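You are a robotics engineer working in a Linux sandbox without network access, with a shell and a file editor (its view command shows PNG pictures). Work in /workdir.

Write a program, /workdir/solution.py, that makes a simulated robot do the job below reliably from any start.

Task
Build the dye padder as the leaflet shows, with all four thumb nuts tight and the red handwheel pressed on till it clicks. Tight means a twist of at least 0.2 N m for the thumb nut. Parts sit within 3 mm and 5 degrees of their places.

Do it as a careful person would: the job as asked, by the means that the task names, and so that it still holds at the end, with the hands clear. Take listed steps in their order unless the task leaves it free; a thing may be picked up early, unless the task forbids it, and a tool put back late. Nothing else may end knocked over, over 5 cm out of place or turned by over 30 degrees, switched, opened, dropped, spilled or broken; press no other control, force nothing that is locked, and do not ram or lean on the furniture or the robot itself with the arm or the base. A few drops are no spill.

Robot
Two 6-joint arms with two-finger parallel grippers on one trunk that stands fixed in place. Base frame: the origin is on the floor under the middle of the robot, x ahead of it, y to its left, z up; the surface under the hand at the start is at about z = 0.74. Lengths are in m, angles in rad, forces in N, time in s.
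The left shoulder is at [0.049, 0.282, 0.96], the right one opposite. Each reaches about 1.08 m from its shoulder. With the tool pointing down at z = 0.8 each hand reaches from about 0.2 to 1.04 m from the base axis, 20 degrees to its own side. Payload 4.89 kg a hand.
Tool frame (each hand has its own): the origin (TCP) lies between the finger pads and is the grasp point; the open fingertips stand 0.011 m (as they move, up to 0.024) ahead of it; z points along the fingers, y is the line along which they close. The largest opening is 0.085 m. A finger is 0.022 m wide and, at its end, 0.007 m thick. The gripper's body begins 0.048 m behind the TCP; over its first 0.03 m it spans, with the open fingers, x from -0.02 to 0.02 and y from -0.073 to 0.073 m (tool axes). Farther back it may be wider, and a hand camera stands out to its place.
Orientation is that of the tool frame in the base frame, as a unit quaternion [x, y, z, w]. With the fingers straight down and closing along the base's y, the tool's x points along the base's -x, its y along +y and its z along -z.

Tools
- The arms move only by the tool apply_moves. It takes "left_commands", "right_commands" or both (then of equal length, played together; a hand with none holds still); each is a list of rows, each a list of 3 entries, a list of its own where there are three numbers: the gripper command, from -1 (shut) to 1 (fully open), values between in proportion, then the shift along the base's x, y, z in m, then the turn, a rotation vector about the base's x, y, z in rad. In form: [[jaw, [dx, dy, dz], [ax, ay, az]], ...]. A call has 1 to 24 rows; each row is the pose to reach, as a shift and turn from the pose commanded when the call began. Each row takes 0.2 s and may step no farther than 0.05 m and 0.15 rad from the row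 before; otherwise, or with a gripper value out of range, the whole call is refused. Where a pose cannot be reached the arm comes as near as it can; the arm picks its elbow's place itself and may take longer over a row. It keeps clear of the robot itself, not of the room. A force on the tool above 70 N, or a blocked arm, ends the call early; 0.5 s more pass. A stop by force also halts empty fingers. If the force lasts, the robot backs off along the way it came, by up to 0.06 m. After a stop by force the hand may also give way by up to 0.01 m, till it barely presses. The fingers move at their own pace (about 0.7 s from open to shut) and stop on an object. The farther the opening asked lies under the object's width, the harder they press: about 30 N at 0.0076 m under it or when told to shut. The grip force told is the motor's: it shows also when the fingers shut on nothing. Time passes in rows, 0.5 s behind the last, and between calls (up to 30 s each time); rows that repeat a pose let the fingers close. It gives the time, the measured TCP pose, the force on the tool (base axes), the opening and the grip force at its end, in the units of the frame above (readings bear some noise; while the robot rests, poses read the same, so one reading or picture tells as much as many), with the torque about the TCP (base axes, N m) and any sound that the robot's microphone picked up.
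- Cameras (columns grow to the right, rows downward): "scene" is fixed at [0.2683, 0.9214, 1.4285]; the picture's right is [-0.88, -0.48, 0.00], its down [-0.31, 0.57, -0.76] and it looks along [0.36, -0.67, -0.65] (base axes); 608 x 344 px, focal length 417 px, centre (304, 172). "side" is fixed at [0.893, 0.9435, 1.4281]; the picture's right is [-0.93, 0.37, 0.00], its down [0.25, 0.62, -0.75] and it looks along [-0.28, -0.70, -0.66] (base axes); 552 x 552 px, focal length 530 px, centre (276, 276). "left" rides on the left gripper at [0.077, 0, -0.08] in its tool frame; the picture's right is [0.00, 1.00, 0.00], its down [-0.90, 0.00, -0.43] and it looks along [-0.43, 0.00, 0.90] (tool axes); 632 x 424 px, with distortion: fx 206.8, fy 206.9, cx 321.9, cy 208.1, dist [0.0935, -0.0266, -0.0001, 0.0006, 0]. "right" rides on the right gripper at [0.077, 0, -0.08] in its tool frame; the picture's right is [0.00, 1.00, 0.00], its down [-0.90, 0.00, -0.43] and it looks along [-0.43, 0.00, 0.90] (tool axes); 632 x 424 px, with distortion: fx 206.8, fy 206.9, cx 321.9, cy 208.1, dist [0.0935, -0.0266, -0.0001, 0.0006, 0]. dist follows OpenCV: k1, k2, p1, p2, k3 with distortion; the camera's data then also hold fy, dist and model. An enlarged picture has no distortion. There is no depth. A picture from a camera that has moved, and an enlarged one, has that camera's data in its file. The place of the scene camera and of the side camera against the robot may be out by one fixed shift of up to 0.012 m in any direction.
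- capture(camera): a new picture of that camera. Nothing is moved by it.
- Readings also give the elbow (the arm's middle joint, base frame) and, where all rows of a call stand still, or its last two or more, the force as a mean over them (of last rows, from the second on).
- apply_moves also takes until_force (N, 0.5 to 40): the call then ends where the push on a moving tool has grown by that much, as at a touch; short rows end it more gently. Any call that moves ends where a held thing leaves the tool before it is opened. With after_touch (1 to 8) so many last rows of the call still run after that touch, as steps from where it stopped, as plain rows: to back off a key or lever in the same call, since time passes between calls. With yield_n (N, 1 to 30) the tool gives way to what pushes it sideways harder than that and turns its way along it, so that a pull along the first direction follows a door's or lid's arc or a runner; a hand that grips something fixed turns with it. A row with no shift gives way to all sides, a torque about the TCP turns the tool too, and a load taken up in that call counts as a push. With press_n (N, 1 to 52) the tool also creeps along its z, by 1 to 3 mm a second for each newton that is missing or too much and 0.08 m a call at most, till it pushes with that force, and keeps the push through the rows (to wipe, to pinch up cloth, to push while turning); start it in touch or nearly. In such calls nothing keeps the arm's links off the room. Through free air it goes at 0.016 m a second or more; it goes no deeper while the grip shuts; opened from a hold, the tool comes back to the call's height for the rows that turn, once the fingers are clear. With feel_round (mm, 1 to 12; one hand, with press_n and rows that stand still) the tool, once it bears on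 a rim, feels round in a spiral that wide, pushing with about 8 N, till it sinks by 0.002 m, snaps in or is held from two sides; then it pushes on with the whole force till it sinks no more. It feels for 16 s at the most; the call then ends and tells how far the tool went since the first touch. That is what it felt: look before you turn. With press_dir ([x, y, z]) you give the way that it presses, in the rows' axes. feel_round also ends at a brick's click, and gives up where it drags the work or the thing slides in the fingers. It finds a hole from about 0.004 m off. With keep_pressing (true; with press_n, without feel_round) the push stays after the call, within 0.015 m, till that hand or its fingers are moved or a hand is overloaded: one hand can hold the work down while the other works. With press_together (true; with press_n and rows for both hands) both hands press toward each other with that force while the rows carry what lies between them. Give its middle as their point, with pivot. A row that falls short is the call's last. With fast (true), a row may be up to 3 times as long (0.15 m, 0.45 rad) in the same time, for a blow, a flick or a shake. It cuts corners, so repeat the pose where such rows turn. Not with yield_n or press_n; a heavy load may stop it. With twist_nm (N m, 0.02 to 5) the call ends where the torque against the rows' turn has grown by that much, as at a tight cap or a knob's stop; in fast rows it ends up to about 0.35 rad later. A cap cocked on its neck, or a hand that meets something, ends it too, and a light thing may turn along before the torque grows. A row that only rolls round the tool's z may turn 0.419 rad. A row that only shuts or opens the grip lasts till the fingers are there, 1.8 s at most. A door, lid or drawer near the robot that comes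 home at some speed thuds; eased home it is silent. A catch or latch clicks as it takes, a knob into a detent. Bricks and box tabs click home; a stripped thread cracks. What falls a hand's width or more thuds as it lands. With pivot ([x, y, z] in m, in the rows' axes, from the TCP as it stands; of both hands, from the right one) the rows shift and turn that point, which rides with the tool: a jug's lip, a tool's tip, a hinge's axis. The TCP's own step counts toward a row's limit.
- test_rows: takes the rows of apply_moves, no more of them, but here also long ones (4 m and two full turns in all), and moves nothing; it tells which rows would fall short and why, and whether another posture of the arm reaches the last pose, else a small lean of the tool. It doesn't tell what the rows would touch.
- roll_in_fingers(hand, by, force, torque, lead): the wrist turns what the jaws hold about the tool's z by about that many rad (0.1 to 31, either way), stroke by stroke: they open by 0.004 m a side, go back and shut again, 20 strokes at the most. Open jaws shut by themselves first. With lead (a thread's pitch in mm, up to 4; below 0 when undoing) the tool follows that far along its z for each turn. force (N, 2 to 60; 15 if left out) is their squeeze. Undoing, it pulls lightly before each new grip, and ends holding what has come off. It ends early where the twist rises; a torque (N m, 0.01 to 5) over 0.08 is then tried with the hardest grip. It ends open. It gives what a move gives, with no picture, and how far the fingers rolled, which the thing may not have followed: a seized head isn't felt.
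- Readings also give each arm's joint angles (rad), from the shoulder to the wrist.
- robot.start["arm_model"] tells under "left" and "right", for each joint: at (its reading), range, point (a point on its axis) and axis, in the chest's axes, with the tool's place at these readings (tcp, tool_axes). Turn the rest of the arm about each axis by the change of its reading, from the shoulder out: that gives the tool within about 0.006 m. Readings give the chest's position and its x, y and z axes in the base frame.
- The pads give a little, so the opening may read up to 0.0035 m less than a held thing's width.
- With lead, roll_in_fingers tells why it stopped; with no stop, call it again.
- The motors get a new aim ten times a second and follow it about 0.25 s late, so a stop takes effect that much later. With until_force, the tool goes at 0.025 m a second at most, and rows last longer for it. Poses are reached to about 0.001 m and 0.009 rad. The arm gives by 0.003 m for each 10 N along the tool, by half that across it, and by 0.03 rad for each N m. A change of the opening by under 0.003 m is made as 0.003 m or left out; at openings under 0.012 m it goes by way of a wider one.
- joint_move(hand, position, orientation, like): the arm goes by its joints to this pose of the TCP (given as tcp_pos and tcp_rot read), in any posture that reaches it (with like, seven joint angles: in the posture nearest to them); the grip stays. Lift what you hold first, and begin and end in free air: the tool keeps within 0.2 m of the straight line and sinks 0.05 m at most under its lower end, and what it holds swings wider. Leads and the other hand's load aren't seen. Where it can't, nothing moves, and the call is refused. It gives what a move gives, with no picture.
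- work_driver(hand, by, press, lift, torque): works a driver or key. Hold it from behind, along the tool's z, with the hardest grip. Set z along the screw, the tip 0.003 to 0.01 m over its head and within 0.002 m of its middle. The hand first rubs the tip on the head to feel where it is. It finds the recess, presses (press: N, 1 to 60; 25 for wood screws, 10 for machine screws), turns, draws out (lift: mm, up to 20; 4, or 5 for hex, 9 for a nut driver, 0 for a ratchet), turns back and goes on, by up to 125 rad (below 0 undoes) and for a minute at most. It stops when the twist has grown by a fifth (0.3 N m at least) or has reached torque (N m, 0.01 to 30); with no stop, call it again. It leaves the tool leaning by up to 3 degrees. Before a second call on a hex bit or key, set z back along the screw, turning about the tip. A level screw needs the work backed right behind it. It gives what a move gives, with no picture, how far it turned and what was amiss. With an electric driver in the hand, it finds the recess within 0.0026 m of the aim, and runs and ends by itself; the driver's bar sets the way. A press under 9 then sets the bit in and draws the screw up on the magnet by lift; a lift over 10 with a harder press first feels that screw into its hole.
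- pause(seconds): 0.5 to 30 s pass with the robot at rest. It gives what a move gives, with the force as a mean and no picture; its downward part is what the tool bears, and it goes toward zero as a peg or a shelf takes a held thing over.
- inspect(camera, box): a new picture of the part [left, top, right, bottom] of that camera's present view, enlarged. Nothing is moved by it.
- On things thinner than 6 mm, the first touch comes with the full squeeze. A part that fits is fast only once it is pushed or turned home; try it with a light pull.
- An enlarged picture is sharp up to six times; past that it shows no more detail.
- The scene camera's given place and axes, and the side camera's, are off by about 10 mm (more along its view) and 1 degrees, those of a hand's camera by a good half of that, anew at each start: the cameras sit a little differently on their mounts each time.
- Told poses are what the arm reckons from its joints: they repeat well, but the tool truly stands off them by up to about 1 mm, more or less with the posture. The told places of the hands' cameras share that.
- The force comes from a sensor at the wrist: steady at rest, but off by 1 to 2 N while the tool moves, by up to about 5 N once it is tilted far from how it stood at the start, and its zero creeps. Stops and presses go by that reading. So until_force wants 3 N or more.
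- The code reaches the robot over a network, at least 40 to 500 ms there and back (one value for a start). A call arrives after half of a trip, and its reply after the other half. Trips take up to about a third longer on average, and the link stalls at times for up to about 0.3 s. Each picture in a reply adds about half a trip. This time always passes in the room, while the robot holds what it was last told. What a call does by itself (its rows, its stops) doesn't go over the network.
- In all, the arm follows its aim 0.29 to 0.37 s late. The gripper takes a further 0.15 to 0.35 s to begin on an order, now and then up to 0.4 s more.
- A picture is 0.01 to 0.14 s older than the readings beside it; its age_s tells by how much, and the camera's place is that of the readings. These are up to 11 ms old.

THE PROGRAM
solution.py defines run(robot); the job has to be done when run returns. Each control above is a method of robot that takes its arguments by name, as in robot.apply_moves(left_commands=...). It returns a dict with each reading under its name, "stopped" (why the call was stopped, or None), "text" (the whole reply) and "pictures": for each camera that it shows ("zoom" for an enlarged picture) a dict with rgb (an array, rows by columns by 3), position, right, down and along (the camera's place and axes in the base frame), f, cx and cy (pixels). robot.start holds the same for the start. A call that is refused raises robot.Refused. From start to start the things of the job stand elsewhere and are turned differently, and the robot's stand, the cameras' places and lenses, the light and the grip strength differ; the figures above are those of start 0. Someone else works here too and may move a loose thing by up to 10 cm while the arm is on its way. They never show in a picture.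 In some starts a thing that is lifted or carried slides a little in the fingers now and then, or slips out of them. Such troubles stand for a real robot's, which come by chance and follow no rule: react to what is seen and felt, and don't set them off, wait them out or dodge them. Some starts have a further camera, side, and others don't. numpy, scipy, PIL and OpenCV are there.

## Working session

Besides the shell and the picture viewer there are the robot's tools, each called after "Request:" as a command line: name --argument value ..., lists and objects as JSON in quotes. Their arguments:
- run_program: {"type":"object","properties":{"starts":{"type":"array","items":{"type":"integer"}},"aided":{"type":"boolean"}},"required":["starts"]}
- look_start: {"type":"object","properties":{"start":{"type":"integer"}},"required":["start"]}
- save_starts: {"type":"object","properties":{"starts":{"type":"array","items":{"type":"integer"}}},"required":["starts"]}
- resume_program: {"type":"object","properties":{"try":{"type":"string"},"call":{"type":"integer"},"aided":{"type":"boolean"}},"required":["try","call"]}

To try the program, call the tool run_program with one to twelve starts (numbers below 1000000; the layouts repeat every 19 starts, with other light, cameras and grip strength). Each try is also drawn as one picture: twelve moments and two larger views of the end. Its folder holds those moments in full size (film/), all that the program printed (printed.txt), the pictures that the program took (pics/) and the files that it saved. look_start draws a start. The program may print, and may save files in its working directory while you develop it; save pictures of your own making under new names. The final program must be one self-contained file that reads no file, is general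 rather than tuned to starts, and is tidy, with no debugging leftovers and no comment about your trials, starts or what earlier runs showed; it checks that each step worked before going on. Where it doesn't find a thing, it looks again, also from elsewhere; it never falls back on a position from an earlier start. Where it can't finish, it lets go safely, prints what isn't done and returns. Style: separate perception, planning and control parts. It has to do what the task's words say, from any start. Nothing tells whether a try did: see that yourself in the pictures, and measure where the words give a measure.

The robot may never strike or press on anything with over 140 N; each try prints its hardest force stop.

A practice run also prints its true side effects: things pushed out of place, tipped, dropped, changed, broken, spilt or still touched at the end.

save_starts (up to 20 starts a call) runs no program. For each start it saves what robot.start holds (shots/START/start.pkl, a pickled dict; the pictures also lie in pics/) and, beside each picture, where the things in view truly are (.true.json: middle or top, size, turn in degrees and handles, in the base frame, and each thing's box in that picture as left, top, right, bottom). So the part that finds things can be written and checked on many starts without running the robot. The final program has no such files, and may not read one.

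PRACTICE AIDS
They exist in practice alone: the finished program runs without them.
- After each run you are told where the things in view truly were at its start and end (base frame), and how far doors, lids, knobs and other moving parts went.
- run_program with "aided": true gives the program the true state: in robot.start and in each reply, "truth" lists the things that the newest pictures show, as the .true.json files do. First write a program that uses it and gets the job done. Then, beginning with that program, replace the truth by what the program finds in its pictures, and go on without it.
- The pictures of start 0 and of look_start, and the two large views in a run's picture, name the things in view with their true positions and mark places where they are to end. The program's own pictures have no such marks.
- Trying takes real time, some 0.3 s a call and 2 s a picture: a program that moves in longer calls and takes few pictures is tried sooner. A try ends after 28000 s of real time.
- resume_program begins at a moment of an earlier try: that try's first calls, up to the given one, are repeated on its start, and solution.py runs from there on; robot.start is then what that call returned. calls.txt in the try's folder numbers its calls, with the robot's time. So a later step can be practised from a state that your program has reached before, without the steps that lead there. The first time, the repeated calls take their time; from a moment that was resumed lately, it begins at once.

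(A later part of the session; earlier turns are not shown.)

Request:
run_program --starts '[96,99,101,102,103,104,106,107,109,111,112,113]'

```text
start 96: the program ran to its end; ended at 1940 s after 1071 calls; force stops 0; side effects: padder buffer0 on the floor; picture: runs/021_start96/film.png
truly, at the start (base frame, m): padder base middle [0.626, 0.236, 0.81], turned -91.0 degrees; dye trough middle [0.76, 0.654, 0.759], turned -135.0 degrees; dip bar middle [0.703, 0.441, 0.754], turned 96.0 degrees; bottom bearing block middle [0.496, 0.064, 0.758], turned 125.0 degrees; bottom bearing block middle [0.721, -0.005, 0.766], turned -87.0 degrees; double bearing block middle [0.724, -0.055, 0.768], turned -87.0 degrees; double bearing block middle [0.726, -0.105, 0.768], turned -87.0 degrees; cap bearing block middle [0.621, -0.188, 0.758], turned -11.0 degrees; cap bearing block middle [0.731, -0.205, 0.757], turned -87.0 degrees; black roller middle [0.588, 0.508, 0.77], turned -174.0 degrees; orange roller middle [0.521, 0.511, 0.77], turned -174.0 degrees; spring buffer middle [0.485, -0.136, 0.749], turned -88.0 degrees; spring buffer middle [0.575, -0.106, 0.758], turned 42.0 degrees; spring buffer middle [0.631, 0.045, 0.758], turned -39.0 degrees; spring buffer middle [0.529, -0.067, 0.758], turned -105.0 degrees; thumb nut middle [0.633, -0.004, 0.755], turned 117.0 degrees
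truly, at the end (base frame, m): padder base middle [0.425, 0.176, 0.81], turned 8.0 degrees; dye trough middle [0.426, 0.17, 0.764], turned 7.0 degrees; dip bar middle [0.431, 0.141, 0.768], turned 97.0 degrees; bottom bearing block middle [0.507, 0.205, 0.77], turned 8.0 degrees; bottom bearing block middle [0.339, 0.182, 0.77], turned -172.0 degrees; double bearing block middle [0.339, 0.182, 0.808], turned -172.0 degrees; double bearing block middle [0.507, 0.205, 0.808], turned -172.0 degrees; cap bearing block middle [0.339, 0.182, 0.837], turned 8.0 degrees; cap bearing block middle [0.507, 0.205, 0.837], turned -173.0 degrees; black roller middle [0.433, 0.195, 0.788], turned -82.0 degrees; orange roller middle [0.422, 0.193, 0.828], turned 98.0 degrees; spring buffer middle [-0.191, -0.421, 0.01], turned -120.0 degrees; spring buffer middle [0.32, -0.621, 0.75], turned -10.0 degrees; spring buffer middle [0.335, 0.209, 0.856], turned 27.0 degrees; spring buffer middle [0.343, 0.155, 0.856], turned -76.0 degrees; thumb nut middle [0.633, -0.005, 0.755], turned 117.0 degrees
129 0 Setback: the left arm was held up: stopped in row 9 (left hand): the held thing left the tool; the commanded pose is now the measured one.
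579 11 Setback: the right arm was held up: stopped in row 1 (right hand): the held thing left the tool; the commanded pose is now the measured one.
749 12 Setback: the right arm was held up: stopped in row 1 (right hand): the held thing left the tool; the commanded pose is now the measured one.
830 12 Setback: no spring buffer is to be seen.
910 12 Setback: no spring buffer is to be seen.
990 12 Setback: no spring buffer is to be seen.
1070 12 Setback: no spring buffer is to be seen.
filled 12 calls 1071 robot 1940 real 3006

start 99: the program ran to its end; ended at 2276 s after 1086 calls; force stops 0; side effects: none; picture: runs/021_start99/film.png
truly, at the start (base frame, m): padder base middle [0.812, 0.305, 0.81], turned -98.0 degrees; dye trough middle [0.899, 0.677, 0.76], turned -58.0 degrees; dip bar middle [0.846, 0.503, 0.754], turned 96.0 degrees; bottom bearing block middle [0.884, 0.129, 0.766], turned 21.0 degrees; bottom bearing block middle [0.876, 0.065, 0.766], turned -89.0 degrees; double bearing block middle [0.877, 0.015, 0.768], turned -89.0 degrees; double bearing block middle [0.878, -0.035, 0.768], turned -89.0 degrees; cap bearing block middle [0.88, -0.085, 0.757], turned -89.0 degrees; cap bearing block middle [0.881, -0.135, 0.757], turned -89.0 degrees; black roller middle [0.732, 0.571, 0.77], turned -174.0 degrees; orange roller middle [0.664, 0.575, 0.77], turned -174.0 degrees; spring buffer middle [0.752, 0.034, 0.758], turned -149.0 degrees; spring buffer middle [0.642, 0.125, 0.75], turned 171.0 degrees; spring buffer middle [0.667, 0.001, 0.758], turned 94.0 degrees; spring buffer middle [0.828, 0.099, 0.758], turned -149.0 degrees; thumb nut middle [0.804, 0.019, 0.755], turned -71.0 degrees
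truly, at the end (base frame, m): padder base middle [0.529, 0.079, 0.81], turned -114.0 degrees; dye trough middle [0.524, 0.081, 0.764], turned -114.0 degrees; dip bar middle [0.496, 0.092, 0.768], turned 156.0 degrees; bottom bearing block middle [0.49, -0.152, 0.758], turned 0.0 degrees; bottom bearing block middle [0.58, 0.15, 0.77], turned -115.0 degrees; double bearing block middle [0.877, 0.015, 0.768], turned -89.0 degrees; double bearing block middle [0.878, -0.035, 0.768], turned -89.0 degrees; cap bearing block middle [0.88, -0.085, 0.757], turned -89.0 degrees; cap bearing block middle [0.881, -0.135, 0.757], turned -89.0 degrees; black roller middle [0.732, 0.571, 0.77], turned -174.0 degrees; orange roller middle [0.664, 0.575, 0.77], turned -174.0 degrees; spring buffer middle [0.752, 0.034, 0.758], turned -149.0 degrees; spring buffer middle [0.646, 0.109, 0.75], turned -178.0 degrees; spring buffer middle [0.667, 0.001, 0.758], turned 94.0 degrees; spring buffer middle [0.828, 0.099, 0.758], turned -149.0 degrees; thumb nut middle [0.804, 0.019, 0.755], turned -71.0 degrees
128 0 Setback: the left arm was held up: stopped in row 23 (left hand): the held thing left the tool; the commanded pose is now the measured one.
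222 0 Setback: the left arm was held up: stopped in row 21 (left hand): the held thing left the tool; the commanded pose is now the measured one.
316 0 Setback: the left arm was held up: stopped in row 23 (left hand): the held thing left the tool; the commanded pose is now the measured one.
410 0 Setback: the left arm was held up: stopped in row 12 (left hand): the held thing left the tool; the commanded pose is now the measured one.
530 1 Setback: the dip bar can't be gripped.
665 2 Setback: the left arm fell short.
666 2 Setback: the bottom block slipped out of the fingers.
788 2 Setback: the bottom block has slid too far in the fingers.
935 2 Setback: the bottom block does not go home.
1078 2 Setback: the bottom block does not go home.
filled 2 calls 1086 robot 2276 real 3815

start 101: the program ran to its end; ended at 1474 s after 704 calls; force stops 0; side effects: none; picture: runs/021_start101/film.png
truly, at the start (base frame, m): padder base middle [0.711, 0.261, 0.81], turned -18.0 degrees; dye trough middle [0.817, 0.618, 0.759], turned -99.0 degrees; dip bar middle [0.747, 0.456, 0.754], turned 92.0 degrees; bottom bearing block middle [0.768, 0.055, 0.766], turned -90.0 degrees; bottom bearing block middle [0.768, 0.005, 0.766], turned -90.0 degrees; double bearing block middle [0.768, -0.045, 0.768], turned -90.0 degrees; double bearing block middle [0.768, -0.095, 0.768], turned -90.0 degrees; cap bearing block middle [0.768, -0.145, 0.757], turned -90.0 degrees; cap bearing block middle [0.768, -0.195, 0.757], turned -90.0 degrees; black roller middle [0.636, 0.53, 0.77], turned -178.0 degrees; orange roller middle [0.569, 0.538, 0.77], turned -178.0 degrees; spring buffer middle [0.633, 0.091, 0.749], turned -4.0 degrees; spring buffer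 middle [0.694, 0.089, 0.749], turned -178.0 degrees; spring buffer middle [0.613, 0.028, 0.758], turned 92.0 degrees; spring buffer middle [0.551, -0.077, 0.758], turned -134.0 degrees; thumb nut middle [0.572, -0.01, 0.755], turned -35.0 degrees
truly, at the end (base frame, m): padder base middle [0.456, 0.166, 0.81], turned 22.0 degrees; dye trough middle [0.458, 0.161, 0.764], turned 22.0 degrees; dip bar middle [0.747, 0.456, 0.754], turned 92.0 degrees; bottom bearing block middle [0.768, 0.055, 0.766], turned -90.0 degrees; bottom bearing block middle [0.768, 0.005, 0.766], turned -90.0 degrees; double bearing block middle [0.768, -0.045, 0.768], turned -90.0 degrees; double bearing block middle [0.768, -0.095, 0.768], turned -90.0 degrees; cap bearing block middle [0.768, -0.145, 0.757], turned -90.0 degrees; cap bearing block middle [0.768, -0.195, 0.757], turned -90.0 degrees; black roller middle [0.636, 0.53, 0.77], turned -178.0 degrees; orange roller middle [0.569, 0.538, 0.77], turned -178.0 degrees; spring buffer middle [0.633, 0.091, 0.749], turned -4.0 degrees; spring buffer middle [0.694, 0.089, 0.749], turned -178.0 degrees; spring buffer middle [0.613, 0.028, 0.758], turned 92.0 degrees; spring buffer middle [0.551, -0.077, 0.758], turned -134.0 degrees; thumb nut middle [0.572, -0.01, 0.755], turned -35.0 degrees
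128 0 Setback: the left arm was held up: stopped in row 19 (left hand): the held thing left the tool; the commanded pose is now the measured one.
222 0 Setback: the left arm was held up: stopped in row 16 (left hand): the held thing left the tool; the commanded pose is now the measured one.
359 1 Setback: the dip bar can't be gripped.
445 1 Setback: the dip bar can't be gripped.
531 1 Setback: the dip bar can't be gripped.
617 1 Setback: the dip bar can't be gripped.
703 1 Setback: the dip bar can't be gripped.
filled 1 calls 704 robot 1474 real 2277

start 102: the program ran to its end; ended at 1709 s after 1086 calls; force stops 0; side effects: none; picture: runs/021_start102/film.png
truly, at the start (base frame, m): padder base middle [0.595, 0.257, 0.81], turned -33.0 degrees; dye trough middle [0.77, 0.663, 0.76], turned -165.0 degrees; dip bar middle [0.696, 0.461, 0.754], turned 90.0 degrees; bottom bearing block middle [0.718, 0.055, 0.766], turned -90.0 degrees; bottom bearing block middle [0.718, 0.005, 0.766], turned -90.0 degrees; double bearing block middle [0.718, -0.045, 0.768], turned -90.0 degrees; double bearing block middle [0.63, -0.078, 0.768], turned -176.0 degrees; cap bearing block middle [0.718, -0.145, 0.757], turned -90.0 degrees; cap bearing block middle [0.718, -0.195, 0.757], turned -90.0 degrees; black roller middle [0.589, 0.539, 0.77], turned 180.0 degrees; orange roller middle [0.522, 0.55, 0.77], turned -180.0 degrees; spring buffer middle [0.528, 0.092, 0.749], turned 6.0 degrees; spring buffer middle [0.477, 0.01, 0.749], turned -85.0 degrees; spring buffer middle [0.523, -0.096, 0.758], turned 79.0 degrees; spring buffer middle [0.474, -0.112, 0.749], turned -84.0 degrees; thumb nut middle [0.598, 0.065, 0.755], turned 127.0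 degrees
truly, at the end (base frame, m): padder base middle [0.451, 0.17, 0.81], turned 39.0 degrees; dye trough middle [0.455, 0.165, 0.764], turned 39.0 degrees; dip bar middle [0.475, 0.143, 0.768], turned 129.0 degrees; bottom bearing block middle [0.373, 0.129, 0.77], turned -141.0 degrees; bottom bearing block middle [0.506, 0.236, 0.77], turned -141.0 degrees; double bearing block middle [0.374, 0.129, 0.808], turned -140.0 degrees; double bearing block middle [0.506, 0.236, 0.808], turned -141.0 degrees; cap bearing block middle [0.506, 0.236, 0.837], turned -141.0 degrees; cap bearing block middle [0.374, 0.13, 0.837], turned -141.0 degrees; black roller middle [0.448, 0.19, 0.788], turned -51.0 degrees; orange roller middle [0.441, 0.184, 0.828], turned 129.0 degrees; spring buffer middle [0.406, -0.263, 0.75], turned -45.0 degrees; spring buffer middle [0.477, 0.01, 0.749], turned -85.0 degrees; spring buffer middle [0.391, 0.108, 0.856], turned 102.0 degrees; spring buffer middle [0.368, -0.065, 0.749], turned -60.0 degrees; thumb nut middle [0.598, 0.065, 0.755], turned 127.0 degrees
128 0 Setback: the left arm was held up: stopped in row 19 (left hand): the held thing left the tool; the commanded pose is now the measured one.
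229 0 Setback: the base is no longer where it was seen.
698 11 Setback: the spring buffer can't be gripped.
784 11 Setback: the spring buffer can't be gripped.
886 11 Setback: the spring buffer has slid too far in the fingers.
999 11 Setback: the spring buffer can't be gripped.
1085 11 Setback: the spring buffer can't be gripped.
filled 11 calls 1086 robot 1709 real 2953

start 103: the program ran to its end; ended at 2109 s after 822 calls; force stops 0; side effects: none; picture: runs/021_start103/film.png
truly, at the start (base frame, m): padder base middle [0.639, 0.256, 0.81], turned -148.0 degrees; dye trough middle [0.875, 0.589, 0.76], turned 141.0 degrees; dip bar middle [0.846, 0.461, 0.754], turned 90.0 degrees; bottom bearing block middle [0.832, 0.079, 0.765], turned 155.0 degrees; bottom bearing block middle [0.901, 0.001, 0.766], turned -84.0 degrees; double bearing block middle [0.818, -0.032, 0.768], turned -172.0 degrees; double bearing block middle [0.868, -0.095, 0.768], turned -90.0 degrees; cap bearing block middle [0.928, -0.135, 0.755], turned 100.0 degrees; cap bearing block middle [0.903, -0.22, 0.755], turned 60.0 degrees; black roller middle [0.739, 0.539, 0.77], turned -180.0 degrees; orange roller middle [0.672, 0.55, 0.77], turned 180.0 degrees; spring buffer middle [0.773, -0.085, 0.758], turned 111.0 degrees; spring buffer middle [0.661, -0.106, 0.758], turned 83.0 degrees; spring buffer middle [0.739, -0.008, 0.758], turned 17.0 degrees; spring buffer middle [0.756, -0.192, 0.758], turned -67.0 degrees; thumb nut middle [0.725, 0.046, 0.755], turned 147.0 degrees
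truly, at the end (base frame, m): padder base middle [0.529, 0.107, 0.81], turned -113.0 degrees; dye trough middle [0.523, 0.11, 0.764], turned -112.0 degrees; dip bar middle [0.495, 0.12, 0.768], turned 158.0 degrees; bottom bearing block middle [0.512, 0.022, 0.77], turned 67.0 degrees; bottom bearing block middle [0.578, 0.179, 0.77], turned -113.0 degrees; double bearing block middle [0.512, 0.022, 0.808], turned -114.0 degrees; double bearing block middle [0.578, 0.179, 0.808], turned -113.0 degrees; cap bearing block middle [0.512, 0.022, 0.837], turned 67.0 degrees; cap bearing block middle [0.577, 0.179, 0.837], turned 68.0 degrees; black roller middle [0.542, 0.092, 0.788], turned 157.0 degrees; orange roller middle [0.545, 0.101, 0.828], turned 157.0 degrees; spring buffer middle [0.487, 0.033, 0.856], turned 150.0 degrees; spring buffer middle [0.552, 0.19, 0.856], turned 110.0 degrees; spring buffer middle [0.538, 0.011, 0.856], turned 29.0 degrees; spring buffer middle [0.603, 0.168, 0.856], turned -73.0 degrees; thumb nut middle [0.538, 0.011, 0.873], turned 139.0 degrees
505 12 Setback: the spring buffer is no longer where it was seen.
filled 19 calls 822 robot 2109 real 3914

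start 104: the program ran to its end; ended at 952 s after 521 calls; force stops 0; side effects: none; picture: runs/021_start104/film.png
truly, at the start (base frame, m): padder base middle [0.749, 0.172, 0.81], turned 152.0 degrees; dye trough middle [0.808, 0.56, 0.76], turned 11.0 degrees; dip bar middle [0.804, 0.381, 0.754], turned 93.0 degrees; bottom bearing block middle [0.835, 0.002, 0.766], turned -93.0 degrees; bottom bearing block middle [0.832, -0.048, 0.766], turned -93.0 degrees; double bearing block middle [0.829, -0.097, 0.768], turned -93.0 degrees; double bearing block middle [0.826, -0.147, 0.768], turned -93.0 degrees; cap bearing block middle [0.682, -0.037, 0.757], turned -164.0 degrees; cap bearing block middle [0.82, -0.247, 0.757], turned -93.0 degrees; black roller middle [0.693, 0.455, 0.77], turned -177.0 degrees; orange roller middle [0.625, 0.462, 0.77], turned -177.0 degrees; spring buffer middle [0.598, -0.066, 0.749], turned -99.0 degrees; spring buffer middle [0.686, -0.132, 0.758], turned -178.0 degrees; spring buffer middle [0.625, -0.032, 0.758], turned 4.0 degrees; spring buffer middle [0.625, -0.124, 0.758], turned 97.0 degrees; thumb nut middle [0.66, -0.17, 0.755], turned -172.0 degrees
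truly, at the end (base frame, m): padder base middle [0.529, 0.135, 0.81], turned -153.0 degrees; dye trough middle [0.526, 0.141, 0.764], turned -153.0 degrees; dip bar middle [0.804, 0.381, 0.754], turned 93.0 degrees; bottom bearing block middle [0.835, 0.002, 0.766], turned -93.0 degrees; bottom bearing block middle [0.832, -0.048, 0.766], turned -93.0 degrees; double bearing block middle [0.829, -0.097, 0.768], turned -93.0 degrees; double bearing block middle [0.826, -0.147, 0.768], turned -93.0 degrees; cap bearing block middle [0.682, -0.037, 0.757], turned -164.0 degrees; cap bearing block middle [0.82, -0.247, 0.757], turned -93.0 degrees; black roller middle [0.693, 0.455, 0.77], turned -177.0 degrees; orange roller middle [0.625, 0.462, 0.77], turned -177.0 degrees; spring buffer middle [0.598, -0.066, 0.749], turned -99.0 degrees; spring buffer middle [0.686, -0.132, 0.758], turned -178.0 degrees; spring buffer middle [0.625, -0.032, 0.758], turned 4.0 degrees; spring buffer middle [0.625, -0.124, 0.758], turned 97.0 degrees; thumb nut middle [0.66, -0.17, 0.755], turned -172.0 degrees
176 1 Setback: the dip bar can't be gripped.
262 1 Setback: the dip bar can't be gripped.
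348 1 Setback: the dip bar can't be gripped.
434 1 Setback: the dip bar can't be gripped.
520 1 Setback: the dip bar can't be gripped.
filled 1 calls 521 robot 952 real 1726

start 106: the program ran to its end; ended at 1527 s after 965 calls; force stops 0; side effects: padder buffer0 on the floor; padder buffer1 on the floor; padder buffer2 on the floor; padder buffer3 on the floor; picture: runs/021_start106/film.png
truly, at the start (base frame, m): padder base middle [0.699, 0.279, 0.81], turned -108.0 degrees; dye trough middle [0.86, 0.665, 0.76], turned 1.0 degrees; dip bar middle [0.836, 0.504, 0.754], turned 86.0 degrees; bottom bearing block middle [0.812, 0.11, 0.766], turned -128.0 degrees; bottom bearing block middle [0.727, -0.029, 0.766], turned 176.0 degrees; double bearing block middle [0.789, -0.089, 0.768], turned -178.0 degrees; double bearing block middle [0.883, -0.04, 0.768], turned -98.0 degrees; cap bearing block middle [0.868, -0.095, 0.757], turned -90.0 degrees; cap bearing block middle [0.868, -0.145, 0.757], turned -90.0 degrees; black roller middle [0.734, 0.59, 0.77], turned 176.0 degrees; orange roller middle [0.668, 0.604, 0.77], turned 176.0 degrees; spring buffer middle [0.639, -0.067, 0.75], turned 7.0 degrees; spring buffer middle [0.634, 0.111, 0.749], turned 91.0 degrees; spring buffer middle [0.89, 0.049, 0.758], turned 15.0 degrees; spring buffer middle [0.689, -0.02, 0.758], turned -136.0 degrees; thumb nut middle [0.641, 0.034, 0.75], turned -80.0 degrees
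truly, at the end (base frame, m): padder base middle [0.509, 0.184, 0.81], turned 152.0 degrees; dye trough middle [0.512, 0.19, 0.764], turned 152.0 degrees; dip bar middle [0.527, 0.216, 0.768], turned 62.0 degrees; bottom bearing block middle [0.426, 0.209, 0.77], turned -27.0 degrees; bottom bearing block middle [0.577, 0.129, 0.77], turned -28.0 degrees; double bearing block middle [0.426, 0.209, 0.808], turned -28.0 degrees; double bearing block middle [0.576, 0.129, 0.808], turned -28.0 degrees; cap bearing block middle [0.426, 0.208, 0.837], turned 152.0 degrees; cap bearing block middle [0.576, 0.129, 0.837], turned 152.0 degrees; black roller middle [0.492, 0.174, 0.788], turned 62.0 degrees; orange roller middle [0.5, 0.169, 0.828], turned 62.0 degrees; spring buffer middle [-0.074, -0.865, 0.009], turned -58.0 degrees; spring buffer middle [0.723, -0.768, 0.009], turned 52.0 degrees; spring buffer middle [0.868, -0.861, 0.009], turned 68.0 degrees; spring buffer middle [0.358, -0.481, 0.01], turned -110.0 degrees; thumb nut middle [0.641, 0.034, 0.75], turned -80.0 degrees
193 1 Setback: the dip bar can't be gripped.
587 10 Setback: the spring buffer slipped out of the fingers.
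698 10 Setback: the spring buffer slipped out of the fingers.
791 10 Setback: the spring buffer slipped out of the fingers.
882 10 Setback: the right arm was held up: stopped in row 1 (right hand): the held thing left the tool; the commanded pose is now the measured one.
964 10 Setback: no spring buffer is to be seen.
filled 10 calls 965 robot 1527 real 2981

start 107: the program ran to its end; ended at 946 s after 538 calls; force stops 0; side effects: none; picture: runs/021_start107/film.png
truly, at the start (base frame, m): padder base middle [0.706, 0.291, 0.81], turned -95.0 degrees; dye trough middle [0.855, 0.639, 0.76], turned 58.0 degrees; dip bar middle [0.791, 0.506, 0.754], turned 90.0 degrees; bottom bearing block middle [0.565, 0.044, 0.75], turned -40.0 degrees; bottom bearing block middle [0.818, 0.055, 0.766], turned -90.0 degrees; double bearing block middle [0.818, 0.005, 0.768], turned -90.0 degrees; double bearing block middle [0.818, -0.045, 0.768], turned -90.0 degrees; cap bearing block middle [0.818, -0.095, 0.757], turned -90.0 degrees; cap bearing block middle [0.805, -0.158, 0.757], turned -78.0 degrees; black roller middle [0.683, 0.585, 0.77], turned -180.0 degrees; orange roller middle [0.616, 0.595, 0.77], turned -180.0 degrees; spring buffer middle [0.574, 0.127, 0.749], turned 78.0 degrees; spring buffer middle [0.801, 0.14, 0.749], turned -5.0 degrees; spring buffer middle [0.606, -0.057, 0.758], turned 75.0 degrees; spring buffer middle [0.732, -0.151, 0.758], turned 17.0 degrees; thumb nut middle [0.687, 0.085, 0.755], turned -165.0 degrees
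truly, at the end (base frame, m): padder base middle [0.473, 0.158, 0.81], turned -124.0 degrees; dye trough middle [0.468, 0.161, 0.764], turned -123.0 degrees; dip bar middle [0.791, 0.506, 0.754], turned 90.0 degrees; bottom bearing block middle [0.565, 0.044, 0.75], turned -40.0 degrees; bottom bearing block middle [0.818, 0.055, 0.766], turned -90.0 degrees; double bearing block middle [0.818, 0.005, 0.768], turned -90.0 degrees; double bearing block middle [0.818, -0.045, 0.768], turned -90.0 degrees; cap bearing block middle [0.818, -0.095, 0.757], turned -90.0 degrees; cap bearing block middle [0.805, -0.158, 0.757], turned -78.0 degrees; black roller middle [0.683, 0.585, 0.77], turned -180.0 degrees; orange roller middle [0.616, 0.595, 0.77], turned -180.0 degrees; spring buffer middle [0.574, 0.127, 0.749], turned 78.0 degrees; spring buffer middle [0.801, 0.14, 0.749], turned -5.0 degrees; spring buffer middle [0.606, -0.057, 0.758], turned 75.0 degrees; spring buffer middle [0.732, -0.151, 0.758], turned 17.0 degrees; thumb nut middle [0.687, 0.085, 0.755], turned -165.0 degrees
193 1 Setback: the dip bar can't be gripped.
279 1 Setback: the dip bar can't be gripped.
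365 1 Setback: the dip bar can't be gripped.
451 1 Setback: the dip bar can't be gripped.
537 1 Setback: the dip bar can't be gripped.
filled 1 calls 538 robot 946 real 1567

start 109: the program ran to its end; ended at 972 s after 638 calls; force stops 0; side effects: none; picture: runs/021_start109/film.png
truly, at the start (base frame, m): padder base middle [0.615, 0.289, 0.81], turned 64.0 degrees; dye trough middle [0.733, 0.733, 0.759], turned 105.0 degrees; dip bar middle [0.692, 0.494, 0.754], turned 86.0 degrees; bottom bearing block middle [0.718, 0.105, 0.766], turned -90.0 degrees; bottom bearing block middle [0.718, 0.055, 0.766], turned -90.0 degrees; double bearing block middle [0.718, 0.005, 0.768], turned -90.0 degrees; double bearing block middle [0.718, -0.045, 0.768], turned -90.0 degrees; cap bearing block middle [0.49, 0.105, 0.756], turned 79.0 degrees; cap bearing block middle [0.72, -0.182, 0.75], turned -85.0 degrees; black roller middle [0.59, 0.581, 0.77], turned 176.0 degrees; orange roller middle [0.524, 0.596, 0.77], turned 176.0 degrees; spring buffer middle [0.579, 0.069, 0.758], turned -135.0 degrees; spring buffer middle [0.655, -0.181, 0.749], turned 4.0 degrees; spring buffer middle [0.758, -0.111, 0.758], turned 143.0 degrees; spring buffer middle [0.639, -0.043, 0.758], turned 177.0 degrees; thumb nut middle [0.598, -0.001, 0.755], turned -61.0 degrees
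truly, at the end (base frame, m): padder base middle [0.429, 0.247, 0.81], turned 1.0 degrees; dye trough middle [0.43, 0.24, 0.764], turned 1.0 degrees; dip bar middle [0.692, 0.494, 0.754], turned 86.0 degrees; bottom bearing block middle [0.718, 0.105, 0.766], turned -90.0 degrees; bottom bearing block middle [0.718, 0.055, 0.766], turned -90.0 degrees; double bearing block middle [0.718, 0.005, 0.768], turned -90.0 degrees; double bearing block middle [0.718, -0.045, 0.768], turned -90.0 degrees; cap bearing block middle [0.49, 0.105, 0.756], turned 79.0 degrees; cap bearing block middle [0.72, -0.182, 0.75], turned -85.0 degrees; black roller middle [0.59, 0.581, 0.77], turned 176.0 degrees; orange roller middle [0.524, 0.596, 0.77], turned 176.0 degrees; spring buffer middle [0.579, 0.069, 0.758], turned -135.0 degrees; spring buffer middle [0.655, -0.181, 0.749], turned 4.0 degrees; spring buffer middle [0.758, -0.111, 0.758], turned 143.0 degrees; spring buffer middle [0.639, -0.043, 0.758], turned 177.0 degrees; thumb nut middle [0.598, -0.001, 0.755], turned -60.0 degrees
128 0 Setback: the left arm was held up: stopped in row 20 (left hand): the held thing left the tool; the commanded pose is now the measured one.
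293 1 Setback: the dip bar can't be gripped.
379 1 Setback: the dip bar can't be gripped.
465 1 Setback: the dip bar can't be gripped.
551 1 Setback: the dip bar can't be gripped.
637 1 Setback: the dip bar can't be gripped.
filled 1 calls 638 robot 972 real 1779

start 111: the program ran to its end; ended at 1413 s after 945 calls; force stops 0; side effects: none; picture: runs/021_start111/film.png
truly, at the start (base frame, m): padder base middle [0.532, 0.145, 0.81], turned 132.0 degrees; dye trough middle [0.746, 0.561, 0.76], turned 87.0 degrees; dip bar middle [0.7, 0.343, 0.754], turned 90.0 degrees; bottom bearing block middle [0.607, -0.16, 0.766], turned -84.0 degrees; bottom bearing block middle [0.726, -0.094, 0.766], turned -95.0 degrees; double bearing block middle [0.722, -0.144, 0.768], turned -95.0 degrees; double bearing block middle [0.717, -0.194, 0.768], turned -95.0 degrees; cap bearing block middle [0.713, -0.244, 0.757], turned -95.0 degrees; cap bearing block middle [0.725, -0.314, 0.756], turned 46.0 degrees; black roller middle [0.593, 0.423, 0.77], turned 180.0 degrees; orange roller middle [0.526, 0.433, 0.77], turned 180.0 degrees; spring buffer middle [0.572, -0.266, 0.758], turned 125.0 degrees; spring buffer middle [0.502, -0.189, 0.758], turned 143.0 degrees; spring buffer middle [0.578, -0.075, 0.758], turned -118.0 degrees; spring buffer middle [0.77, -0.046, 0.758], turned 171.0 degrees; thumb nut middle [0.647, -0.054, 0.755], turned 103.0 degrees
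truly, at the end (base frame, m): padder base middle [0.532, 0.145, 0.81], turned 132.0 degrees; dye trough middle [0.537, 0.149, 0.764], turned 132.0 degrees; dip bar middle [0.56, 0.169, 0.768], turned 42.0 degrees; bottom bearing block middle [0.576, 0.07, 0.77], turned -47.0 degrees; bottom bearing block middle [0.462, 0.196, 0.77], turned -48.0 degrees; double bearing block middle [0.576, 0.07, 0.808], turned -48.0 degrees; double bearing block middle [0.462, 0.196, 0.808], turned -48.0 degrees; cap bearing block middle [0.576, 0.07, 0.837], turned 132.0 degrees; cap bearing block middle [0.462, 0.196, 0.837], turned 132.0 degrees; black roller middle [0.512, 0.141, 0.788], turned 42.0 degrees; orange roller middle [0.519, 0.133, 0.828], turned 43.0 degrees; spring buffer middle [0.483, 0.215, 0.856], turned -140.0 degrees; spring buffer middle [0.597, 0.089, 0.856], turned 157.0 degrees; spring buffer middle [0.556, 0.051, 0.856], turned -113.0 degrees; spring buffer middle [0.319, -0.619, 0.75], turned 137.0 degrees; thumb nut middle [0.647, -0.054, 0.755], turned 103.0 degrees
465 11 Setback: the spring buffer does not sit in the fingers as it should.
622 13 Setback: the right arm was held up: stopped in row 1 (right hand): the held thing left the tool; the commanded pose is now the measured one.
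704 13 Setback: no spring buffer is to be seen.
784 13 Setback: no spring buffer is to be seen.
864 13 Setback: no spring buffer is to be seen.
944 13 Setback: no spring buffer is to be seen.
filled 13 calls 945 robot 1413 real 2269

start 112: the program ran to its end; ended at 1525 s after 925 calls; force stops 0; side effects: padder buffer2 on the floor; picture: runs/021_start112/film.png
truly, at the start (base frame, m): padder base middle [0.642, 0.169, 0.81], turned -94.0 degrees; dye trough middle [0.89, 0.59, 0.76], turned -143.0 degrees; dip bar middle [0.859, 0.356, 0.754], turned 92.0 degrees; bottom bearing block middle [0.9, -0.037, 0.766], turned 121.0 degrees; bottom bearing block middle [0.868, -0.095, 0.766], turned -90.0 degrees; double bearing block middle [0.868, -0.145, 0.768], turned -90.0 degrees; double bearing block middle [0.712, -0.05, 0.768], turned -29.0 degrees; cap bearing block middle [0.868, -0.245, 0.757], turned -90.0 degrees; cap bearing block middle [0.845, -0.302, 0.757], turned 131.0 degrees; black roller middle [0.749, 0.431, 0.77], turned -178.0 degrees; orange roller middle [0.681, 0.439, 0.77], turned -178.0 degrees; spring buffer middle [0.766, -0.047, 0.758], turned -81.0 degrees; spring buffer middle [0.792, -0.142, 0.758], turned 71.0 degrees; spring buffer middle [0.649, -0.155, 0.758], turned -34.0 degrees; spring buffer middle [0.625, -0.286, 0.749], turned -94.0 degrees; thumb nut middle [0.821, -0.02, 0.75], turned -30.0 degrees
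truly, at the end (base frame, m): padder base middle [0.557, 0.095, 0.81], turned -129.0 degrees; dye trough middle [0.552, 0.098, 0.764], turned -129.0 degrees; dip bar middle [0.53, 0.118, 0.768], turned 140.0 degrees; bottom bearing block middle [0.625, 0.149, 0.77], turned 51.0 degrees; bottom bearing block middle [0.517, 0.018, 0.77], turned 50.0 degrees; double bearing block middle [0.517, 0.018, 0.808], turned -130.0 degrees; double bearing block middle [0.625, 0.149, 0.808], turned -129.0 degrees; cap bearing block middle [0.517, 0.018, 0.837], turned -130.0 degrees; cap bearing block middle [0.624, 0.149, 0.837], turned -129.0 degrees; black roller middle [0.564, 0.075, 0.788], turned 140.0 degrees; orange roller middle [0.571, 0.084, 0.828], turned 141.0 degrees; spring buffer middle [0.647, 0.131, 0.856], turned -132.0 degrees; spring buffer middle [0.495, 0.036, 0.856], turned 95.0 degrees; spring buffer middle [0.572, -0.039, 0.009], turned -37.0 degrees; spring buffer middle [0.603, 0.167, 0.856], turned 94.0 degrees; thumb nut middle [0.821, -0.02, 0.75], turned -30.0 degrees
465 11 Setback: the spring buffer slipped out of the fingers.
604 13 Setback: no spring buffer is to be seen.
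684 13 Setback: no spring buffer is to be seen.
764 13 Setback: no spring buffer is to be seen.
844 13 Setback: no spring buffer is to be seen.
924 13 Setback: no spring buffer is to be seen.
filled 13 calls 925 robot 1525 real 2318

start 113: the program ran to its end; ended at 1064 s after 672 calls; force stops 0; side effects: none; picture: runs/021_start113/film.png
truly, at the start (base frame, m): padder base middle [0.615, 0.187, 0.81], turned -147.0 degrees; dye trough middle [0.715, 0.515, 0.76], turned -167.0 degrees; dip bar middle [0.704, 0.388, 0.754], turned 92.0 degrees; bottom bearing block middle [0.743, 0.01, 0.766], turned -81.0 degrees; bottom bearing block middle [0.624, -0.247, 0.766], turned 154.0 degrees; double bearing block middle [0.736, -0.062, 0.768], turned -4.0 degrees; double bearing block middle [0.718, -0.145, 0.768], turned -90.0 degrees; cap bearing block middle [0.77, -0.195, 0.756], turned 89.0 degrees; cap bearing block middle [0.718, -0.245, 0.757], turned -90.0 degrees; black roller middle [0.593, 0.463, 0.77], turned -178.0 degrees; orange roller middle [0.526, 0.47, 0.77], turned -178.0 degrees; spring buffer middle [0.488, -0.213, 0.75], turned 68.0 degrees; spring buffer middle [0.488, -0.037, 0.75], turned 11.0 degrees; spring buffer middle [0.632, -0.051, 0.758], turned 41.0 degrees; spring buffer middle [0.645, 0.044, 0.749], turned 5.0 degrees; thumb nut middle [0.584, -0.027, 0.755], turned 35.0 degrees
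truly, at the end (base frame, m): padder base middle [0.52, 0.16, 0.81], turned -174.0 degrees; dye trough middle [0.519, 0.166, 0.764], turned -174.0 degrees; dip bar middle [0.516, 0.196, 0.768], turned 96.0 degrees; bottom bearing block middle [0.436, 0.134, 0.77], turned 6.0 degrees; bottom bearing block middle [0.606, 0.151, 0.77], turned -174.0 degrees; double bearing block middle [0.736, -0.062, 0.768], turned -4.0 degrees; double bearing block middle [0.718, -0.145, 0.768], turned -90.0 degrees; cap bearing block middle [0.77, -0.195, 0.756], turned 89.0 degrees; cap bearing block middle [0.718, -0.245, 0.757], turned -90.0 degrees; black roller middle [0.593, 0.463, 0.77], turned -178.0 degrees; orange roller middle [0.526, 0.47, 0.77], turned -178.0 degrees; spring buffer middle [0.488, -0.213, 0.75], turned 68.0 degrees; spring buffer middle [0.488, -0.037, 0.75], turned 11.0 degrees; spring buffer middle [0.632, -0.051, 0.758], turned 41.0 degrees; spring buffer middle [0.645, 0.044, 0.749], turned 5.0 degrees; thumb nut middle [0.584, -0.027, 0.755], turned 35.0 degrees
128 0 Setback: the left arm was held up: stopped in row 11 (left hand): the held thing left the tool; the commanded pose is now the measured one.
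349 3 Setback: the bottom block slipped out of the fingers.
431 3 Setback: no bottom block is to be seen.
511 3 Setback: no bottom block is to be seen.
591 3 Setback: no bottom block is to be seen.
671 3 Setback: no bottom block is to be seen.
filled 3 calls 672 robot 1064 real 1802
```

```bash
cd /workdir; ls; wc -l src/*; ls runs | tail -15
```

```text
build.py
cal006.pkl
cal007.pkl
cal008.pkl
cal009.pkl
dev.py
e1.py
e2.py
e3.py
e4.py
e5.py
e6.py
ed.py
exp
heights.pkl
lib.py
mont.py
old
pics
runs
sets.pkl
shots
solution.py
src
start0
t10.py
t11.py
t12.py
t13.py
t14.py
t15.py
t16.py
t17.py
t18.py
t19.py
t2.py
t20.py
t21.py
t22.py
t23.py
t24.py
t25.py
t26.py
t27.py
t28.py
t29.py
t3.py
t30.py
t31.py
t32.py
t33.py
t34.py
t35.py
t36.py
t7.py
t8.py
t9.py
tr.sh
v
   29 src/00_head.py
   88 src/10_geometry.py
  108 src/15_shapes.py
   62 src/18_things.py
   60 src/20_robot.py
   86 src/25_parts.py
  104 src/30_pictures.py
   97 src/35_fit.py
  301 src/38_find.py
  106 src/39_scene.py
   74 src/40_paths.py
  152 src/42_grasps.py
   71 src/44_drag.py
  109 src/50_hand.py
  336 src/60_job.py
 1783 total
018_start5
019_start5
020_start5
021_start101
021_start102
021_start103
021_start104
021_start106
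021_start107
021_start109
021_start111
021_start112
021_start113
021_start96
021_start99
```

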